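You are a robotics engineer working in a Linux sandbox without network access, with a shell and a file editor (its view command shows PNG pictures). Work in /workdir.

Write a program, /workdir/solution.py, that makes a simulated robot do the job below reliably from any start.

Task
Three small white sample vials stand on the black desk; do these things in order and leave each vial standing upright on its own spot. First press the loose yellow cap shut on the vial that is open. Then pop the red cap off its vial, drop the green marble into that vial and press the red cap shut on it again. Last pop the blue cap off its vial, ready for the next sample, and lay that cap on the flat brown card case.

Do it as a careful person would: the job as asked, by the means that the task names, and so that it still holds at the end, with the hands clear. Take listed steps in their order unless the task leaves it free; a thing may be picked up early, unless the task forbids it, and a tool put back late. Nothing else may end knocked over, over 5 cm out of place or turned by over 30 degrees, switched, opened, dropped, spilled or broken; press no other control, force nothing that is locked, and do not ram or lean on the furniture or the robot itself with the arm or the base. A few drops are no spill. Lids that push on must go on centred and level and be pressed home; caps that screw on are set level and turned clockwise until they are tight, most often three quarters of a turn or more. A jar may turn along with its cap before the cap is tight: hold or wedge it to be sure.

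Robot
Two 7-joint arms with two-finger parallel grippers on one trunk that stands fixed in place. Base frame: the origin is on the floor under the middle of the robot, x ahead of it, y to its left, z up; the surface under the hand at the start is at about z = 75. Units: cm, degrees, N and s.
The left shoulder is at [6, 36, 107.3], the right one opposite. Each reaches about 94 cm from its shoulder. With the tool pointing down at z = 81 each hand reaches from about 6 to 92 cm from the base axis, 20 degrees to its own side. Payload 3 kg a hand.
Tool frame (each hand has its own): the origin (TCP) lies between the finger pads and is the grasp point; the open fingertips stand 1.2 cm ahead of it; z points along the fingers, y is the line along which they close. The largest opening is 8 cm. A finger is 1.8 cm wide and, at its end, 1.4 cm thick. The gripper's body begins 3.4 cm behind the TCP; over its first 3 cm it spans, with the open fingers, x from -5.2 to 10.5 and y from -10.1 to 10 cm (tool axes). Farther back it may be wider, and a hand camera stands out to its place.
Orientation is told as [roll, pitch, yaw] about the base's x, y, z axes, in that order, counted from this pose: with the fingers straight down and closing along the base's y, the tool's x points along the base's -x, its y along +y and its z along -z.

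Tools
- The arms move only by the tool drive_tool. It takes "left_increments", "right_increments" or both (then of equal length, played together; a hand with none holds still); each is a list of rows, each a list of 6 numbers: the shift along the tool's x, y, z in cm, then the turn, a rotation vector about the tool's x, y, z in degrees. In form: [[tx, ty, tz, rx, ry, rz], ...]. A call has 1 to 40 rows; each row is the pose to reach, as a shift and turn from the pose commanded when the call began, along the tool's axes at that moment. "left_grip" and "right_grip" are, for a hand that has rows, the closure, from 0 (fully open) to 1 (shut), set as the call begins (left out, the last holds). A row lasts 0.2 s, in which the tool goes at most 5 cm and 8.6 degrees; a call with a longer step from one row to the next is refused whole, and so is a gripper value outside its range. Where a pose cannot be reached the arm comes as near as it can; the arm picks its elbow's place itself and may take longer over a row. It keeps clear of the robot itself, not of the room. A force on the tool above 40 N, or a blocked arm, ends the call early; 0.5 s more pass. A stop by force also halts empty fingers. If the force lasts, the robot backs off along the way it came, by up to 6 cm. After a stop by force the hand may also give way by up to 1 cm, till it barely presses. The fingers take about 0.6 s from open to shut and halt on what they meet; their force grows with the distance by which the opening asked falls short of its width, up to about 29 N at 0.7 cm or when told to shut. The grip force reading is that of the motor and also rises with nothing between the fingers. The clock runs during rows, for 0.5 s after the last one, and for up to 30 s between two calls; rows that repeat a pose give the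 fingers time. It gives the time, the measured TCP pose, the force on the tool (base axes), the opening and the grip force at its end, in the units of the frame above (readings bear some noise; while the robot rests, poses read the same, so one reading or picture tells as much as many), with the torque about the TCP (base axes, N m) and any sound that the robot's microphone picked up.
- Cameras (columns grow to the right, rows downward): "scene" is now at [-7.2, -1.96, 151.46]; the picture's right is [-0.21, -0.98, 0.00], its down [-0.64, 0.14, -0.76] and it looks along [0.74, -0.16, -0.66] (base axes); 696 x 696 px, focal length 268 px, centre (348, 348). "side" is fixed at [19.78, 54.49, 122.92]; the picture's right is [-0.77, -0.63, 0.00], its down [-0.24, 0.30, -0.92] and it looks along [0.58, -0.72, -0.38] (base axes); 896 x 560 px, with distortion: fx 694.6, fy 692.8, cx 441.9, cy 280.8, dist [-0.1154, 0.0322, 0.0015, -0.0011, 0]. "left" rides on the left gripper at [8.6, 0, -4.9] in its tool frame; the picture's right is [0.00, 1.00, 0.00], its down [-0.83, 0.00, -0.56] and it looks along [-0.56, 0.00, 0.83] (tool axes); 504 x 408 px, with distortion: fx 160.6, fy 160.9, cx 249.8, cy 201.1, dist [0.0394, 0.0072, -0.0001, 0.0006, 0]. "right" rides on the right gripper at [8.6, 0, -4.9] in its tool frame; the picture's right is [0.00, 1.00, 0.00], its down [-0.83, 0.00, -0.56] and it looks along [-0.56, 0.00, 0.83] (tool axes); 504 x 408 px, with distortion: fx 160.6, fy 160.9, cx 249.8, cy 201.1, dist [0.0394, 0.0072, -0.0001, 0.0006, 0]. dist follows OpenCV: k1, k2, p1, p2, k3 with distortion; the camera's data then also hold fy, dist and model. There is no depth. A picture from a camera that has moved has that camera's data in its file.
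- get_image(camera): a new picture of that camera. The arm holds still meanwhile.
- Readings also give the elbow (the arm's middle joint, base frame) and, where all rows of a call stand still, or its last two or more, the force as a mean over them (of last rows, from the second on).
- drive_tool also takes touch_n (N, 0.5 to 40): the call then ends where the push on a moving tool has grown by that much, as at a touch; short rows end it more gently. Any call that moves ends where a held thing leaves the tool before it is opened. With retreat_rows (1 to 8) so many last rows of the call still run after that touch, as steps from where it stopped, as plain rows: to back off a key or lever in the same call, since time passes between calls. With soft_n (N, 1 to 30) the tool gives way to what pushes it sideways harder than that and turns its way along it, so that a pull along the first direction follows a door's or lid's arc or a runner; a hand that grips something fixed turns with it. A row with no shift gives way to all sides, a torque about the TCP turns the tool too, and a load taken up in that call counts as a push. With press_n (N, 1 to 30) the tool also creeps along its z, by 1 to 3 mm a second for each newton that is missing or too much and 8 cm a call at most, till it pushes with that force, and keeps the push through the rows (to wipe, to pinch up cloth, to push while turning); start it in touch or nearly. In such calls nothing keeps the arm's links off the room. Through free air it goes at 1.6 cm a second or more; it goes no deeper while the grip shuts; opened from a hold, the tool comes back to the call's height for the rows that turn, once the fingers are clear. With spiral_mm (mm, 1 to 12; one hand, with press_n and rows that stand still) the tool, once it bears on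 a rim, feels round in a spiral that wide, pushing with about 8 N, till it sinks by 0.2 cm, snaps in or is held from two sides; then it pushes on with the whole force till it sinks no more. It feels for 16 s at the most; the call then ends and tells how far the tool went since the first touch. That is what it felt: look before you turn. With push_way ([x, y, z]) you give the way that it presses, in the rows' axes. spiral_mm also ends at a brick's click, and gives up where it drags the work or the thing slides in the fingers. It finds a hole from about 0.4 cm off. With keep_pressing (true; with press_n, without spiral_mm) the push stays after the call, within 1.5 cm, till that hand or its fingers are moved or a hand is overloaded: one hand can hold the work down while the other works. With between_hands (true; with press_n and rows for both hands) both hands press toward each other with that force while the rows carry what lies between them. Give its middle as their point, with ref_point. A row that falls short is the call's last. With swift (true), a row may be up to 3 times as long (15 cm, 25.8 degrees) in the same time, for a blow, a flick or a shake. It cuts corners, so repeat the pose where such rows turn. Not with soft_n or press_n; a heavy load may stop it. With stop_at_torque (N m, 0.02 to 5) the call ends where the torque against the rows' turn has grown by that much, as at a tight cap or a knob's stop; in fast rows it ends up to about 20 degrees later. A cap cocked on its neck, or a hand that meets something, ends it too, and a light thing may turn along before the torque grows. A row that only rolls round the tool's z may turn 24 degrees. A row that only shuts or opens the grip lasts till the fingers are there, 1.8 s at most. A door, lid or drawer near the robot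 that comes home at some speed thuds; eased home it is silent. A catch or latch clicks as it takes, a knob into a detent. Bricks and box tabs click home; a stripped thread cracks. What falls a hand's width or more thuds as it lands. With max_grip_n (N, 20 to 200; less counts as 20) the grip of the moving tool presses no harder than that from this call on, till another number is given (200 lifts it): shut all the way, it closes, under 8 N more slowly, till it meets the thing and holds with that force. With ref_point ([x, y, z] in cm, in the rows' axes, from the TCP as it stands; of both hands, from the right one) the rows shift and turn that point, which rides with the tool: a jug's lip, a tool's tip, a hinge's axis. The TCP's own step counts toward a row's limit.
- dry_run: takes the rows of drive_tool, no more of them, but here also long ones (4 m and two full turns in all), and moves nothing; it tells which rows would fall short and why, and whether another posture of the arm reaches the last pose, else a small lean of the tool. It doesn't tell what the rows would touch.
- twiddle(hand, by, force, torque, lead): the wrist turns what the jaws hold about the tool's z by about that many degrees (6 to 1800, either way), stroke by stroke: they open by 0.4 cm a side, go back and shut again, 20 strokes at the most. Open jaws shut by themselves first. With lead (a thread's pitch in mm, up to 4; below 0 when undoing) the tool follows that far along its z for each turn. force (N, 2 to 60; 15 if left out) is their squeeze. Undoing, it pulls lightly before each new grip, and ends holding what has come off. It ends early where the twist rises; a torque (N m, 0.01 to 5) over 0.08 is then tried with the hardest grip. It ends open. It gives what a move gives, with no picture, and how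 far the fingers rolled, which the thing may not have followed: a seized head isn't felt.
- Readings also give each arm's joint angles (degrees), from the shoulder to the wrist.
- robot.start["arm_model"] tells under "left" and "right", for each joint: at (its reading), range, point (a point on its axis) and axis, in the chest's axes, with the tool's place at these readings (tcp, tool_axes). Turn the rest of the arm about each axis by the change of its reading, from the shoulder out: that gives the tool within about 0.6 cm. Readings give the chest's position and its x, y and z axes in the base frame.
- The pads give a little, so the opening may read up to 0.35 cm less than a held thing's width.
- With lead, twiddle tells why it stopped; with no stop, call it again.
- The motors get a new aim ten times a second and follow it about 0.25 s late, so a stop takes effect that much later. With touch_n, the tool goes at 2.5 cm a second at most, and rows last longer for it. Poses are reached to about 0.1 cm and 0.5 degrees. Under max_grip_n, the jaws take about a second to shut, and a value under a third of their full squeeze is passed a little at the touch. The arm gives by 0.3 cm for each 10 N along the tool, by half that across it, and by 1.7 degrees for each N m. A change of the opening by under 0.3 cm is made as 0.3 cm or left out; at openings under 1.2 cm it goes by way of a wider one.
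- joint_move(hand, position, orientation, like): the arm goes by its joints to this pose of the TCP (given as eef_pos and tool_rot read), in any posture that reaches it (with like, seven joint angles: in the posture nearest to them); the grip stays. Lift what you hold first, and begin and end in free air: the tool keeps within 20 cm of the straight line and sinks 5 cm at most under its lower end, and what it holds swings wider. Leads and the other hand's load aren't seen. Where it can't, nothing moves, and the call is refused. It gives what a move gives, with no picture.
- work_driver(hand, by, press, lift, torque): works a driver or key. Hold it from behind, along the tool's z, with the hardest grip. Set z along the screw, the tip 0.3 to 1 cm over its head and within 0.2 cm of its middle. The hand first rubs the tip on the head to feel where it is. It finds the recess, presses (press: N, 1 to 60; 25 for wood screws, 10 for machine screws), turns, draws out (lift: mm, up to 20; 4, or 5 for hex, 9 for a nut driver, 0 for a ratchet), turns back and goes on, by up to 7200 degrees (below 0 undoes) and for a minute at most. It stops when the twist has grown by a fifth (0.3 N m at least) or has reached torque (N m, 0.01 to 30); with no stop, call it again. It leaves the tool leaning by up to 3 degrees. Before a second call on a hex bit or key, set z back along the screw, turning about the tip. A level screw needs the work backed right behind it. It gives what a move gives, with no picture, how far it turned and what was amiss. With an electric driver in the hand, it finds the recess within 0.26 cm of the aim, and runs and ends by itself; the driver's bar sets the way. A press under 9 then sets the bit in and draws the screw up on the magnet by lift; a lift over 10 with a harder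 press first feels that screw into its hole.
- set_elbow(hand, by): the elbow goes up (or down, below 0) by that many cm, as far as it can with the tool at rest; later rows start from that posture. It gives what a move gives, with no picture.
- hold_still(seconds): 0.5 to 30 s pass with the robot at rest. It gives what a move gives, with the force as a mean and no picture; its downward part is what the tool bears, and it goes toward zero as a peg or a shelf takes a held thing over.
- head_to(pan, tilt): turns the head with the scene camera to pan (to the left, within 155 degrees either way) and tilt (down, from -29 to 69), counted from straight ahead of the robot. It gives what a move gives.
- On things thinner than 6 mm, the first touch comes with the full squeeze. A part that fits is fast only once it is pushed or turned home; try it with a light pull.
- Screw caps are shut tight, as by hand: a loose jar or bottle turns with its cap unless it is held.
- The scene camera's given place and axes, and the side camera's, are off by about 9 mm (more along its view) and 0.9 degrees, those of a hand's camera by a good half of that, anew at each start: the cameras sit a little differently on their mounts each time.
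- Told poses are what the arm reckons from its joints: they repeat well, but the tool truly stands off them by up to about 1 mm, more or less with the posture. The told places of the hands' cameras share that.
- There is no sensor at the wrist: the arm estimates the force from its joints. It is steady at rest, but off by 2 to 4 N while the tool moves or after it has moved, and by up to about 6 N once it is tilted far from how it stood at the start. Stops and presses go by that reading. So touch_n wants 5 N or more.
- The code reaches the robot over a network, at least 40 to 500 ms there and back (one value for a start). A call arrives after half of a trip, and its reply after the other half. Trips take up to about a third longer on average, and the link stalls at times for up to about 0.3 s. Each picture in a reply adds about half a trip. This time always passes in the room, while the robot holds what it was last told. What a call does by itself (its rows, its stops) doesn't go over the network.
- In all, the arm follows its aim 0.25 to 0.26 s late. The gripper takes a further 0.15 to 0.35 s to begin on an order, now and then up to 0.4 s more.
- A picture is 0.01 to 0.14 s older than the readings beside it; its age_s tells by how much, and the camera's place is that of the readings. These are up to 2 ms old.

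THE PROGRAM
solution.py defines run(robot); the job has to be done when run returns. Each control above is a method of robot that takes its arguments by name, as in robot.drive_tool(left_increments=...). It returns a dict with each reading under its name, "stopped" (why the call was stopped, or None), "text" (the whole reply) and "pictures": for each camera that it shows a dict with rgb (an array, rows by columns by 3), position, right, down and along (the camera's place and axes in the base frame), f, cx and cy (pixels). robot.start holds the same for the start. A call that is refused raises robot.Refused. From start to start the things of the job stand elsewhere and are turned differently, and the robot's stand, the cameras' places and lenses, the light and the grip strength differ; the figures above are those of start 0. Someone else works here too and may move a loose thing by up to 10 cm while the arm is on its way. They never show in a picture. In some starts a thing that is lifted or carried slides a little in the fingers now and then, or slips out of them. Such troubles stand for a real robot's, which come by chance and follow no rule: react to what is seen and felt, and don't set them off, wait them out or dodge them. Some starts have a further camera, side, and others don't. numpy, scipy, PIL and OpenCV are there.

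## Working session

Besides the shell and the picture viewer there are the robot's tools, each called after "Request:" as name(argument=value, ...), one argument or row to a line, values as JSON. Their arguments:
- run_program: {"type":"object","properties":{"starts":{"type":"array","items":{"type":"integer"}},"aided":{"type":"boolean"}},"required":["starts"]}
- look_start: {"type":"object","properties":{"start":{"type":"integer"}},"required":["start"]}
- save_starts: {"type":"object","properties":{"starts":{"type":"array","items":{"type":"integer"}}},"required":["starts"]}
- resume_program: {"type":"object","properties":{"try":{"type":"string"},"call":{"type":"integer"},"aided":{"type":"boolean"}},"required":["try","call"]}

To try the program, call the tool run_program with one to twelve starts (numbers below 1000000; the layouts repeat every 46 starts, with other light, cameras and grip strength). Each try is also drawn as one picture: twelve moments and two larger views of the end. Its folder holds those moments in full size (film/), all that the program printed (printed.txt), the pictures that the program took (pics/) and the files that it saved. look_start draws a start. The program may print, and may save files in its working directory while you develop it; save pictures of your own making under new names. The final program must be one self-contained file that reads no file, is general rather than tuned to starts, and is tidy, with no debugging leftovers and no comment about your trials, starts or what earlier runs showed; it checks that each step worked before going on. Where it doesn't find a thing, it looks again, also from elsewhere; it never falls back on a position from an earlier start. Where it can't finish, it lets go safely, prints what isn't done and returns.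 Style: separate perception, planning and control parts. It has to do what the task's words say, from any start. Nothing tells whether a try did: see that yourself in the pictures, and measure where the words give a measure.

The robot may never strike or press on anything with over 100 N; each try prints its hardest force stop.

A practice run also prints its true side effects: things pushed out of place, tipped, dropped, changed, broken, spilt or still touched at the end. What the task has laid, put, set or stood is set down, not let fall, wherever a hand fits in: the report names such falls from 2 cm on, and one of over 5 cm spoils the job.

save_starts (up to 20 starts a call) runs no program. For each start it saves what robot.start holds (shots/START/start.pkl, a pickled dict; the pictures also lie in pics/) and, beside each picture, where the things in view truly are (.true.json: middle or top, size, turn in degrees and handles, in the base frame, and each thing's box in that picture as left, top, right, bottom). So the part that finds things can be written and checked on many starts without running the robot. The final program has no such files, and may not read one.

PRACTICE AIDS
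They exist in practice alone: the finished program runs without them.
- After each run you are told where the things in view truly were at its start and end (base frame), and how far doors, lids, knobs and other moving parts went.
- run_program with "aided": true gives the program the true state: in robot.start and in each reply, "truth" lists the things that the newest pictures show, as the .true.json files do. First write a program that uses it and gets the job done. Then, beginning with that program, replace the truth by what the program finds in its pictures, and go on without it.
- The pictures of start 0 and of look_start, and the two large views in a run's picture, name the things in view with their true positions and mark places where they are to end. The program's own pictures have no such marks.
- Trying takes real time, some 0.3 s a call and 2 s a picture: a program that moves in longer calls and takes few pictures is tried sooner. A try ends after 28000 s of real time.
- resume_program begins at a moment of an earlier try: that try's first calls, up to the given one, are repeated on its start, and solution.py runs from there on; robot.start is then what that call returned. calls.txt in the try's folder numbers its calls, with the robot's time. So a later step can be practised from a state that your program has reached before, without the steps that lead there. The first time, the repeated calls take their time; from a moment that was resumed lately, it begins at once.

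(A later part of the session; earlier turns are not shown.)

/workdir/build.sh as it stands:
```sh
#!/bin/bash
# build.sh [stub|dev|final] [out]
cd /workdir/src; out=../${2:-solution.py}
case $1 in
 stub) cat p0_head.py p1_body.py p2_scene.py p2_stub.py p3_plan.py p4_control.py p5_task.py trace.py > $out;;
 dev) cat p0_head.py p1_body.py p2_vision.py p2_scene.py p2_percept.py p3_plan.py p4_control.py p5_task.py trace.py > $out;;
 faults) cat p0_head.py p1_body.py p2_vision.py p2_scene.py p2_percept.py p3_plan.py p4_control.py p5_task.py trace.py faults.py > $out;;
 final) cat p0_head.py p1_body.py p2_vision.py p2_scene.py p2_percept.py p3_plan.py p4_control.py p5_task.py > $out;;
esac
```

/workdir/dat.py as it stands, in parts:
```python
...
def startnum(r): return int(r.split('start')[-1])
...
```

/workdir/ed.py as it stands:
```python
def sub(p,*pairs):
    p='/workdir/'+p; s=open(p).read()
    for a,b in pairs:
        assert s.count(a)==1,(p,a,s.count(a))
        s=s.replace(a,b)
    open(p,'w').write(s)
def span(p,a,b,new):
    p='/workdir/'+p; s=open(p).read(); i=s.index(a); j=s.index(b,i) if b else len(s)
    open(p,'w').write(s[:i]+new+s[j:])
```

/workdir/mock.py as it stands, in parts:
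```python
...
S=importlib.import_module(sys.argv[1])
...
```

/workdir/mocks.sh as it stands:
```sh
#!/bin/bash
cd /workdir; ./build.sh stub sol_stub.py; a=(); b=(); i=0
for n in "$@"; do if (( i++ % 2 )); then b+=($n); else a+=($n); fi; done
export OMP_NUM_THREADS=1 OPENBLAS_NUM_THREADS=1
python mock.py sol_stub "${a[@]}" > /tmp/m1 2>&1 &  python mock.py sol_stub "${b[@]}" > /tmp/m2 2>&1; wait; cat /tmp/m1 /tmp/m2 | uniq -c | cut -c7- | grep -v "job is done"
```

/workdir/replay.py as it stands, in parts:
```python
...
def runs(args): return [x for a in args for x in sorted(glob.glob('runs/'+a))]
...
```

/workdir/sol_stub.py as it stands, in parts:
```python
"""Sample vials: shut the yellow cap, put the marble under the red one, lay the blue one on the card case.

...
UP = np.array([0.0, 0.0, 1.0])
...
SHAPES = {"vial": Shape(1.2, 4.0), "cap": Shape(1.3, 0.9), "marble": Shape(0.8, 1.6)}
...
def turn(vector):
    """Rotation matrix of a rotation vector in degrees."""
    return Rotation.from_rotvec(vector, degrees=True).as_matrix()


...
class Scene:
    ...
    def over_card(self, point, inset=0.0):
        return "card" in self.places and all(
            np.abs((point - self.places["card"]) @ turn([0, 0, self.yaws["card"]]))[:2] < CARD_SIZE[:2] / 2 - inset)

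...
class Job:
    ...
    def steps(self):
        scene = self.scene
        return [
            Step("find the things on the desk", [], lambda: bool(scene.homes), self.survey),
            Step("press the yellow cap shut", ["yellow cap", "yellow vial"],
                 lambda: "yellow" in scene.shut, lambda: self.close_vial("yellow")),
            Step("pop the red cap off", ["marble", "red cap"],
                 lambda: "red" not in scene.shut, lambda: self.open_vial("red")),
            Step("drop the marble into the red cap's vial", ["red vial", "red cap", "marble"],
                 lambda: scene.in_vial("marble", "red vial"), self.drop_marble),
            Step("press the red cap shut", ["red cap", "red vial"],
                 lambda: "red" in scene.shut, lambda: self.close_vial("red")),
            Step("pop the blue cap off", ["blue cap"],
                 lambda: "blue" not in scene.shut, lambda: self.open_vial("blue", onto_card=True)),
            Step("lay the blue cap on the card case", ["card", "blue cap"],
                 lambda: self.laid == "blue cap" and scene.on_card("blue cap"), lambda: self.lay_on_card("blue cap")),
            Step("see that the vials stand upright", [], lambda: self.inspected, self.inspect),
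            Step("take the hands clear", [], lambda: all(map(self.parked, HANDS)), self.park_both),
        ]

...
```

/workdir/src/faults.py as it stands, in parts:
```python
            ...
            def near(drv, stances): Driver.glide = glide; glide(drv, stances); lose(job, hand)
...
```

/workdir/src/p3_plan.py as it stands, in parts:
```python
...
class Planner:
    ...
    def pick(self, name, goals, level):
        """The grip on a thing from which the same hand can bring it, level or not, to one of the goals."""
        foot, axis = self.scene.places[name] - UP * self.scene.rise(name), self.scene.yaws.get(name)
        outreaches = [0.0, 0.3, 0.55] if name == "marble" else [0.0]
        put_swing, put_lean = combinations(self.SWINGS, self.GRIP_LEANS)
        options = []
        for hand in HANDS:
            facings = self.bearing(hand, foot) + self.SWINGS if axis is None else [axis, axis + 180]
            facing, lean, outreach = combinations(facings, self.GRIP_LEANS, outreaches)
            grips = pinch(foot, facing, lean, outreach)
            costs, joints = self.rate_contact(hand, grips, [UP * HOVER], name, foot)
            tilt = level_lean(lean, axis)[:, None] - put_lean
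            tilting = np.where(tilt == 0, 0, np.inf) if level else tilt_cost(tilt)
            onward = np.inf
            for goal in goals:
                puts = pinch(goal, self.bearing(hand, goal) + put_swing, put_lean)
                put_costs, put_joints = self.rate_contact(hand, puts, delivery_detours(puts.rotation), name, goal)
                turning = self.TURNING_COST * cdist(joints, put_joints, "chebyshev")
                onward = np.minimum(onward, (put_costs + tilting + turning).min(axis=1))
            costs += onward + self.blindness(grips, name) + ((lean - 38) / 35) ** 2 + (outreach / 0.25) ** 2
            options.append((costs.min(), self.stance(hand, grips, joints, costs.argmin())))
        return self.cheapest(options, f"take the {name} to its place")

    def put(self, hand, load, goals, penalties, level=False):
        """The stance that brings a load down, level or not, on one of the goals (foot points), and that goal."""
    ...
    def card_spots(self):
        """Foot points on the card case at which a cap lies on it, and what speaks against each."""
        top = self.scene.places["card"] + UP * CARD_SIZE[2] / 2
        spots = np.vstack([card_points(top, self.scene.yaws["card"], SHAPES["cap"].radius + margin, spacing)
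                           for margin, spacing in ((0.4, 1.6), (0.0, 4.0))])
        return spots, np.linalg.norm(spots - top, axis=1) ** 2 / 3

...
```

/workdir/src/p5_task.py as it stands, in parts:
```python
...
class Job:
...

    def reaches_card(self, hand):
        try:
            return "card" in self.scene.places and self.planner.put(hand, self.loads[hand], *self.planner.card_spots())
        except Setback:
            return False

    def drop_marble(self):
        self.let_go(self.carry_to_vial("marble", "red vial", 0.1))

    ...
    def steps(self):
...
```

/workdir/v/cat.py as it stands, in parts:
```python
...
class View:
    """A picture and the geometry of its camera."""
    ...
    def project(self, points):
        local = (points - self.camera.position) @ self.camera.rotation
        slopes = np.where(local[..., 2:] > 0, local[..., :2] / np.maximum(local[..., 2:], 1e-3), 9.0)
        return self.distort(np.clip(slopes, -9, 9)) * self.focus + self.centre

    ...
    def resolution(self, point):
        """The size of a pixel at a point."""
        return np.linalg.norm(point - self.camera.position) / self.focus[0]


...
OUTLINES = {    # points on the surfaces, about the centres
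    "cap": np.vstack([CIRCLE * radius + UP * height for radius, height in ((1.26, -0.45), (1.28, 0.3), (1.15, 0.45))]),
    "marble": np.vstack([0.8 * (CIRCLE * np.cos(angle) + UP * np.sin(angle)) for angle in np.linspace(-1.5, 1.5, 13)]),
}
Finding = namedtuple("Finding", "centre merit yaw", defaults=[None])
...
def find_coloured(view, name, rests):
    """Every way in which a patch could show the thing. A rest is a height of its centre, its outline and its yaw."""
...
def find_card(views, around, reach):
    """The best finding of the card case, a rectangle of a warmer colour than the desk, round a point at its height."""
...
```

```bash
cd /workdir && time ./mocks.sh 1 4 11 12 13 17 20 25 2>&1 | cut -c1-330 | sed 's/np.float64//g' | grep -v calls
```

```text
1 --- 1 marble [70.8  0.9 75.8] card [77.6 -4.3 75.6]
1 pick r(-46,24); put r(-79,24); h7; pop l(-90,58) r(75,64); put r(-92,39); h6; pick r(132,33); put r(63,39); h5; pick r(148,12); put r(123,12); h4; pop l(-45,58) r(120,64); put r(24,48); put r(24,48); h13
1     {'tablet': (2.4, 'r', 'inspect/go', (328.2)), 'helmet': (0.8, 'l', 'open_vial', (130.1)), 'monitor': (2.2, 'r', 'open_vial/set_down/go', (308.7))} []
1 --- 11 marble [75.8  7.6 75.8] card [77.5 -8.2 75.6]
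1 pick r(-110,24); put r(-119,24); h7; pop l(-100,58) r(75,64); put r(-96,33); h6; pick l(68,12); put l(52,12); h6; pick r(-96,24); put r(-25,24); h7; pop l(-45,58) r(120,64); put r(12,48); put r(12,48); h13
1     {'tablet': (2.0, 'r', 'open_vial/set_down/go', (328.7)), 'helmet': (0.5, 'l', 'open_vial', (145.6)), 'monitor': (2.2, 'r', 'open_vial/set_down/go', (325.2))} []
1 --- 13 marble [88.  -0.9 75.8] card [75.9 -2.8 75.6]
1 pick r(-46,24); put r(-79,24); h7; pop l(-85,58) r(85,64); put r(108,42); h6; pick r(17,42); put r(24,33); h7; pick r(108,33); put r(99,33); h7; pop l(-45,58) r(120,64); put r(28,46); put r(28,46); h10
1     {'tablet': (2.2, 'r', 'open_vial/set_down/go', (296.9)), 'helmet': (1.1, 'l', 'open_vial', (125.5)), 'monitor': (2.2, 'r', 'open_vial/set_down/go', (293.2))} []
1 --- 20 marble [67.7  1.5 75.8] card [87.3  7.4 75.6]
1 pick l(-102,33); put l(-118,33); h7; pop l(-85,58) r(85,64); put r(87,51); h6; pick r(133,33); put r(115,33); h5; pick r(99,24); put r(115,24); h7; pop l(-45,58) r(120,64); put r(14,46); put r(14,46); NOFERRY
1     {'tablet': (0.5, 'r', 'open_vial/set_down', (284.5)), 'helmet': (1.1, 'l', 'open_vial', (135.2)), 'monitor': (2.2, 'r', 'open_vial/set_down/go', (266.1))} []
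1 --- 4 marble [81.   7.7 75.8] card [78.3 -5.9 75.6]
1 pick r(-38,33); put r(-83,33); h7; pop l(-80,58) r(85,64); put r(-96,33); h6; pick l(-3,24); put l(-8,24); h7; pick r(-96,33); put r(-25,33); h7; pop l(-45,58) r(120,64); put r(26,51); put r(26,51); h13
1     {'tablet': (2.5, 'r', 'close_vial', (85.6)), 'helmet': (1.8, 'l', 'open_vial', (150.7)), 'monitor': (2.2, 'r', 'open_vial/set_down/go', (328.6))} []
1 --- 12 marble [91.4 11.3 75.8] card [77.8 10.6 75.6]
1 pick r(-46,24); put r(-79,24); h7; pop l(-70,58) r(90,64); put r(39,42); h6; pick l(-16,44); put l(-6,33); h7; pick r(-15,12); put r(-9,12); h6; pop l(-45,58) r(120,64); put r(63,44); put r(63,44); h8
1     {'tablet': (3.4, 'r', 'close_vial', (83.6)), 'helmet': (1.7, 'l', 'drop_marble', (203.7)), 'monitor': (2.2, 'r', 'open_vial/set_down/go', (320.0))} []
1 --- 17 marble [69.4 -2.7 75.8] card [77.5  0.9 75.6]
1 pick r(-46,24); put r(-79,24); h7; pop l(-90,58) r(75,64); put r(-7,44); h10; pick r(-158,0); put r(-141,-12); h6; pick r(5,24); put r(24,24); h7; pop l(-45,58) r(120,64); put r(57,51); put r(57,51); h6
1     {'tablet': (2.6, 'r', 'open_vial/set_down/go', (156.8)), 'helmet': (0.8, 'l', 'open_vial', (128.9)), 'monitor': (2.2, 'r', 'open_vial', (301.8))} []
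1 --- 25 marble [66.8 -6.1 75.8] card [ 80.6 -14.   75.6]
1 pick r(-100,33); put r(-122,33); h7; pop l(-90,58) r(75,64); put r(35,44); h6; pick r(32,-12); put r(25,0); h3; pick r(41,39); put r(46,39); h7; pop l(-45,58) r(120,64); put r(4,51); put r(4,51); h13
1     {'tablet': (2.5, 'r', 'open_vial/set_down/go', (295.1)), 'helmet': (0.8, 'l', 'open_vial', (127.8)), 'monitor': (2.2, 'r', 'open_vial/set_down/go', (295.1))} []
real	2m51.634s
user	5m32.836s
sys	0m6.051s
```

```bash
cd /workdir && cat > endcheck.py <<'E'
"""endcheck.py glob : crops of the last hand pictures of each run, and the cap's place on the card measured in them"""
from replay import *
import json
def load(f):
    j=json.load(open(f[:-4]+'.json')); p={k:np.array(v) if isinstance(v,list) else v for k,v in j.items()}
    p['rgb']=cv2.imread(f)[...,::-1]; return View('left',p,np.zeros(6))
def crop(v,c,half,size):
    px=v.project(c); k=size/(2*half/v.resolution(c))
    M=np.array([[k,0,size/2-k*px[0]],[0,k,size/2-k*px[1]]])
    return cv2.warpAffine((255*(v.rgb/255)**.6).astype(np.uint8),M,(size,size),flags=cv2.INTER_CUBIC)
tiles=[]
for r in sorted(runs(sys.argv[1:]),key=lambda r:(r[5:8],startnum(r))):
    F=[f for f in sorted(glob.glob(r+'/pics/*.png')) if 'left' in f or 'right' in f]; V=[load(f) for f in F[-4:]]
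    last=V[-1]; near=[v for v in V if v.told.position[2]<100][-1:] or [last]
    def best(v,name,z): return max([f for f in find_coloured(v,name,[(z,OUTLINES['cap'],None)]) if 50<f.centre[0]<100 and abs(f.centre[1])<30],key=lambda f:f.merit,default=Finding(np.array([78.,0,76]),0))
    b=best(last,'blue cap',76.65); red=best(last,'red cap',79.45); y=best(last,'yellow cap',79.45); c=find_card([last],b.centre-UP*.45,6)
    print(r[5:],'blue cap on card at',((b.centre-c.centre)@turn([0,0,c.yaw]))[:2].round(1),'(card half 3.25, 4.5) merits %.2f %.2f'%(b.merit,c.merit),'red',red.centre[:2].round(1),'%.2f'%red.merit,'yellow',y.centre[:2].round(1),'%.2f'%y.merit)
    t=np.hstack([crop(near[0],best(near[0],'blue cap',76.65).centre,8,200),crop(last,(b.centre+red.centre+y.centre)/3,19,200)])
    cv2.putText(t,str(startnum(r)),(4,18),0,.6,(255,255,0),2); tiles.append(t)
while len(tiles)%3: tiles.append(tiles[0]*0)
cv2.imwrite('v/end.png',cv2.resize(np.vstack([np.hstack(tiles[i:i+3]) for i in range(0,len(tiles),3)]),None,fx=1.25,fy=1.25,interpolation=cv2.INTER_CUBIC)[...,::-1])
E
python endcheck.py '019*'
```

```text
019_start4 blue cap on card at [-4.4 -1.8] (card half 3.25, 4.5) merits 0.99 0.84 red [75.   4.1] 0.95 yellow [ 66.5 -14.2] 0.93
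019_start6 blue cap on card at [ 0.2 -0.5] (card half 3.25, 4.5) merits 0.99 1.00 red [75.2  9.5] 0.98 yellow [66.4 -9.1] 0.87
019_start53 blue cap on card at [4.1 1.7] (card half 3.25, 4.5) merits 0.98 0.62 red [75.1  9.3] 0.97 yellow [66.2 -9.1] 0.95
019_start64 blue cap on card at [0.1 0.2] (card half 3.25, 4.5) merits 0.99 1.00 red [72.   6.6] 0.97 yellow [ 63.7 -11. ] 0.91
019_start65 blue cap on card at [-1.   1.5] (card half 3.25, 4.5) merits 0.88 1.00 red [71.3  6.9] 0.97 yellow [ 62.8 -11.2] 0.94
019_start66 blue cap on card at [-4.5 -0.4] (card half 3.25, 4.5) merits 0.93 0.75 red [68.  10.7] 0.93 yellow [59.5 -8.4] 0.96
019_start67 blue cap on card at [-0.8  1.4] (card half 3.25, 4.5) merits 0.99 0.99 red [71.9  5.8] 0.99 yellow [ 63.  -12.8] 0.95
019_start68 blue cap on card at [-0.2 -0.2] (card half 3.25, 4.5) merits 0.97 0.99 red [67.3  9.6] 0.98 yellow [58.7 -9.3] 0.95
019_start69 blue cap on card at [ 0.1 -0.3] (card half 3.25, 4.5) merits 0.98 1.00 red [75.   3.9] 0.98 yellow [ 66.3 -14.5] 0.93
019_start70 blue cap on card at [-0.   1.2] (card half 3.25, 4.5) merits 0.90 1.00 red [71.4  6.1] 0.99 yellow [ 62.8 -12.6] 0.86
```

View /workdir/v/end.png

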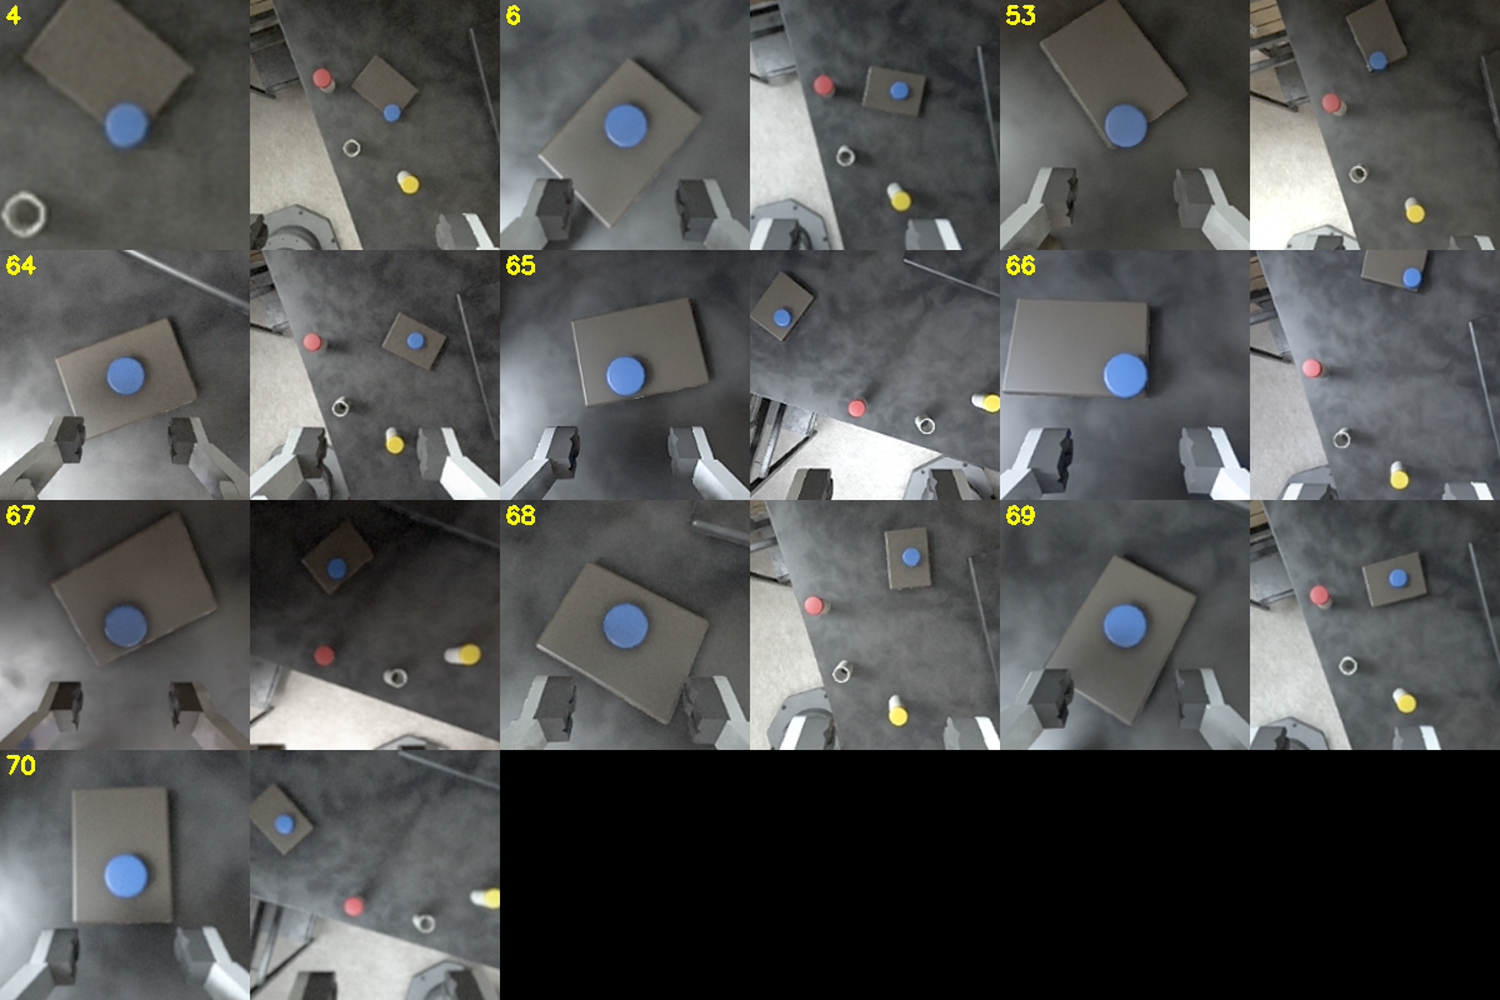

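```bash
cd /workdir && python - <<'E'
import cv2,glob
im=cv2.imread('runs/019_start66/film.png'); print(im.shape)
h=im.shape[0]; cv2.imwrite('v/a.png',im[h//2:])
E
ls start0/pics
```

```text
(1000, 1280, 3)
000_left.json
000_left.png
000_right.json
000_right.png
000_scene.json
000_scene.png
000_side.json
000_side.png
```

View /workdir/v/a.png

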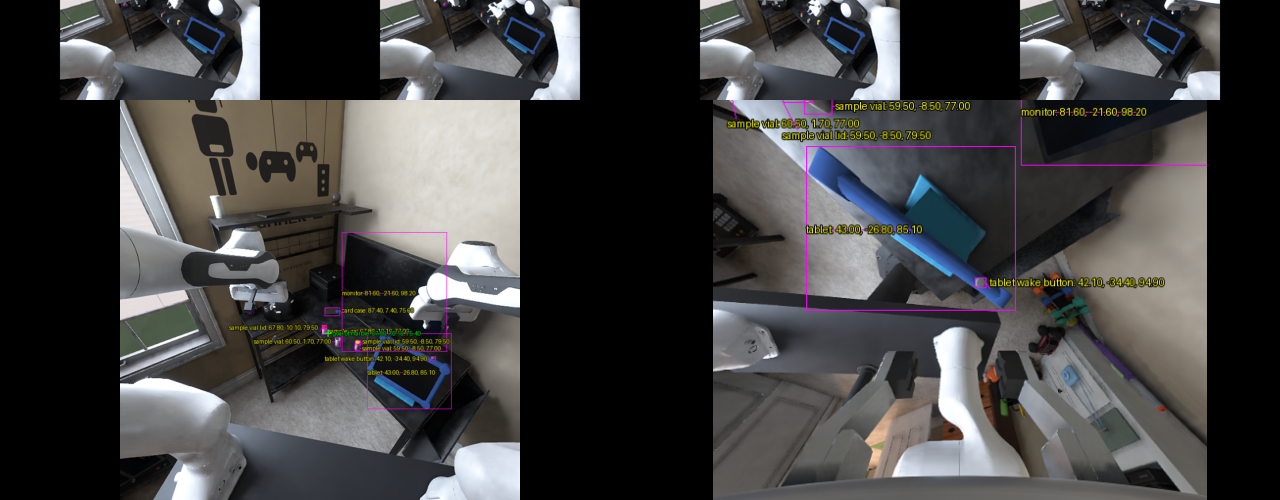

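View /workdir/start0/pics/000_side.png

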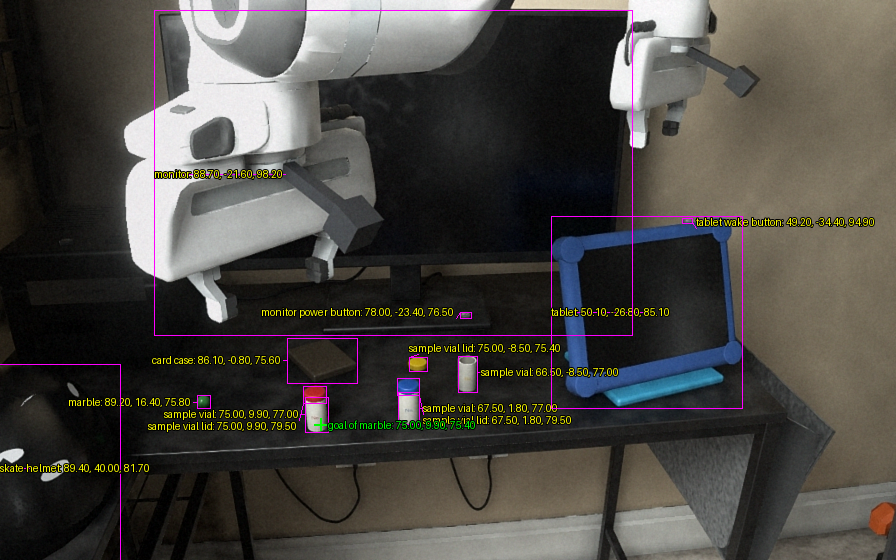

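```bash
cd /workdir && python - <<'E'
from ed import *
sub('src/p5_task.py',
('''    def reaches_card(self, hand):
        try:
            return "card" in self.scene.places and self.planner.put(hand, self.loads[hand], *self.planner.card_spots())
        except Setback:
            return False
''','''    def reaches_card(self, hand):
        """Whether the hand can lay its cap well inside the edges of the card case."""
        try:
            spot = self.planner.put(hand, self.loads[hand], *self.planner.card_spots())[1]
        except Setback:
            return False
        return self.scene.over_card(spot, SHAPES["cap"].radius + 0.3)
'''))
sub('src/p3_plan.py',
('''        """The grip on a thing from which the same hand can bring it, level or not, to one of the goals."""''',
 '''        """The grip from which the same hand can bring a thing, level or not, to one of the goals (the best first)."""'''),
('''            for goal in goals:
                puts''','''            for rank, goal in enumerate(goals):
                puts'''),
('''onward = np.minimum(onward, (put_costs + tilting + turning).min(axis=1))''','''onward = np.minimum(onward, (put_costs + tilting + turning).min(axis=1) + 3 * min(rank, 1))'''))
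E
cat >> mock.py <<'E'
        print('    cap on card',((m.p['blue cap']-m.card)@S.turn([0,0,m.yaw])).round(1))
E
time ./mocks.sh 7 20 19 24 0 28 2>&1 | cut -c1-330 | sed 's/np.float64//g' | grep -v calls
```

```text
1 --- 7 marble [71.5 -3.3 75.8] card [87.5  9.1 75.6]
1 pick r(-44,24); put r(-78,24); h7; pop l(-90,58) r(75,64); put r(40,44); h6; pick l(95,0); put l(117,0); h2; pick l(42,39); put l(57,39); h7; pop l(-45,58) r(120,64); put r(17,46); put r(94,39); h6; pick l(40,24); put l(24,33); h5
1     {'tablet': (3.1, 'r', 'open_vial/set_down/go', (159.6)), 'helmet': (0.8, 'l', 'open_vial', (131.7)), 'monitor': (2.1, 'r', 'open_vial/set_down/go', (293.5))} []
1     cap on card [-1.5  0.   1.1]
1 --- 19 marble [79.2 -9.  75.8] card [91.4 10.3 75.6]
1 pick r(-46,24); put r(-79,24); h7; pop l(-85,58) r(85,64); put r(58,44); h6; pick r(-34,42); put r(-9,42); h7; pick r(70,33); put r(87,33); h7; pop l(-45,58) r(120,64); put r(106,42); h6; pick l(49,24); put l(13,42); h5
1     {'tablet': (3.4, 'r', 'close_vial', (85.7)), 'helmet': (1.1, 'l', 'open_vial', (130.5)), 'monitor': (1.6, 'r', 'open_vial/set_down/go', (280.6))} []
1     cap on card [-1.6  1.4  1.1]
1 --- 0 marble [89.2 16.4 75.8] card [86.1 -0.8 75.6]
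1 pick r(-44,24); put r(-78,24); h7; pop l(-80,58) r(85,64); put r(94,42); h6; pick l(29,48); put l(57,44); h7; pick l(40,24); put l(57,24); h7; pop l(-45,58) r(120,64); put r(42,51); put r(42,51); h10
1     {'tablet': (2.5, 'r', 'open_vial/set_down/go', (302.3)), 'helmet': (1.8, 'l', 'open_vial', (150.6)), 'monitor': (1.9, 'r', 'open_vial/set_down/go', (161.3))} []
1     cap on card [ 0.  -1.4  1.1]
1 --- 20 marble [67.7  1.5 75.8] card [87.3  7.4 75.6]
1 pick l(-102,33); put l(-118,33); h7; pop l(-85,58) r(85,64); put r(87,51); h6; pick r(133,33); put r(115,33); h5; pick r(99,24); put r(115,24); h7; pop l(-45,58) r(120,64); put r(14,46); put r(123,42); h6; pick l(134,24); put l(10,33); h2
1     {'tablet': (2.6, 'r', 'lay_on_card/park/go', (279.2)), 'helmet': (1.1, 'l', 'open_vial', (135.2)), 'monitor': (1.3, 'r', 'open_vial/set_down/go', (268.3))} []
1     cap on card [1.5 0.  1.1]
1 --- 24 marble [78.3  5.1 75.8] card [88.8 10.7 75.6]
1 pick r(-46,24); put r(-79,24); h7; pop l(-90,58) r(75,64); put r(33,44); h6; pick l(31,12); put l(42,12); h6; pick l(-18,24); put l(-6,24); h7; pop l(-45,58) r(120,64); put r(-79,39); h6; pick l(-16,12); put l(-14,24); h2
1     {'tablet': (3.1, 'r', 'open_vial/set_down/go', (159.7)), 'helmet': (0.8, 'l', 'open_vial', (132.5)), 'monitor': (2.2, 'r', 'open_vial', (292.6))} []
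1     cap on card [-0.  -1.4  1.1]
1 --- 28 marble [88.7 12.7 75.8] card [86.   1.  75.6]
1 pick r(-48,24); put r(-81,24); h7; pop l(-90,58) r(75,64); put r(90,33); h6; pick l(-4,39); put l(-4,39); h7; pick r(18,24); put r(24,24); h7; pop l(-45,58) r(120,64); put r(55,51); put r(55,51); h10
1     {'tablet': (2.6, 'r', 'drop_marble/park/go', (175.0)), 'helmet': (0.8, 'l', 'open_vial', (133.3)), 'monitor': (2.2, 'r', 'open_vial/set_down/go', (321.8))} []
1     cap on card [0.  1.4 1.1]
real	2m5.359s
user	4m4.110s
sys	0m3.020s
```

```bash
cd /workdir && for f in p0_head p1_body p2_vision p2_scene p2_percept p3_plan p4_control p5_task; do python - "$f" <<'E'
import sys
p=f'/workdir/src/{sys.argv[1]}.py'; s=open(p).read().strip('\n')+'\n'
open(p,'w').write(s if sys.argv[1]=='p0_head' else '\n\n'+s)
E
done; ./build.sh final && python - <<'E'
import ast,re,collections
s=open('/workdir/solution.py').read(); t=ast.parse(s)
words=collections.Counter(re.findall(r'[A-Za-z_]\w*',s))
names=set()
for n in ast.walk(t):
    if isinstance(n,(ast.FunctionDef,ast.ClassDef)): names.add(n.name)
    if isinstance(n,ast.Name) and isinstance(n.ctx,ast.Store): names.add(n.id)
    if isinstance(n,ast.Attribute) and isinstance(n.ctx,ast.Store): names.add(n.attr)
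    if isinstance(n,ast.alias): names.add(n.asname or n.name)
print('once:',[n for n in names if words[n]<2])
for f in ast.walk(t):
    if isinstance(f,ast.FunctionDef):
        st={n.id for n in ast.walk(f) if isinstance(n,ast.Name) and isinstance(n.ctx,ast.Store)}|{a.arg for a in f.args.args}
        ld={n.id for n in ast.walk(f) if isinstance(n,ast.Name) and isinstance(n.ctx,ast.Load)}
        u=st-ld-{'_','self'}
        if u: print(f.name,u)
print('lines',s.count('\n'),'long',[i+1 for i,l in enumerate(s.split('\n')) if len(l)>120],'3blank',len(re.findall(r'\n\n\n\n',s)),'trail',len(re.findall(r' \n',s)))
print([l.strip() for l in s.split('\n') if re.search(r'truth|open\(|pickle|DEV|trial|debug',l)])
E
grep -n "print(" solution.py; python -c "import numpy,scipy,cv2;print(numpy.__version__,scipy.__version__,cv2.__version__)"
```

```text
once: ['__missing__']
match_templates {'merit'}
lines 1733 long [] 3blank 0 trail 0
[]
1452:            print(f"A view is left out: {setback}.")
1648:                print(f"The {vial} stands {shift:.1f} cm from where it was at first.")
1704:            print(f"Setback: {setback}.")
1727:                print("Not done: " + "; ".join(left.words for left in steps[index:-1]) + ".")
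1729:        print("The job is done.")
2.3.5 1.16.1 4.12.0
```

```bash
cd /workdir && python - <<'E'
from ed import *
sub('src/p5_task.py',('for left in steps[index:-1]) + ".")','for left in steps[index:-1] or [step]) + ".")'))
E
./build.sh final && python -c "import solution" && rm -rf src_bak5 && cp -r src src_bak5; md5sum solution.py
```

```text
1624363ea182eeb7de74ac9b15318d8a  solution.py
```

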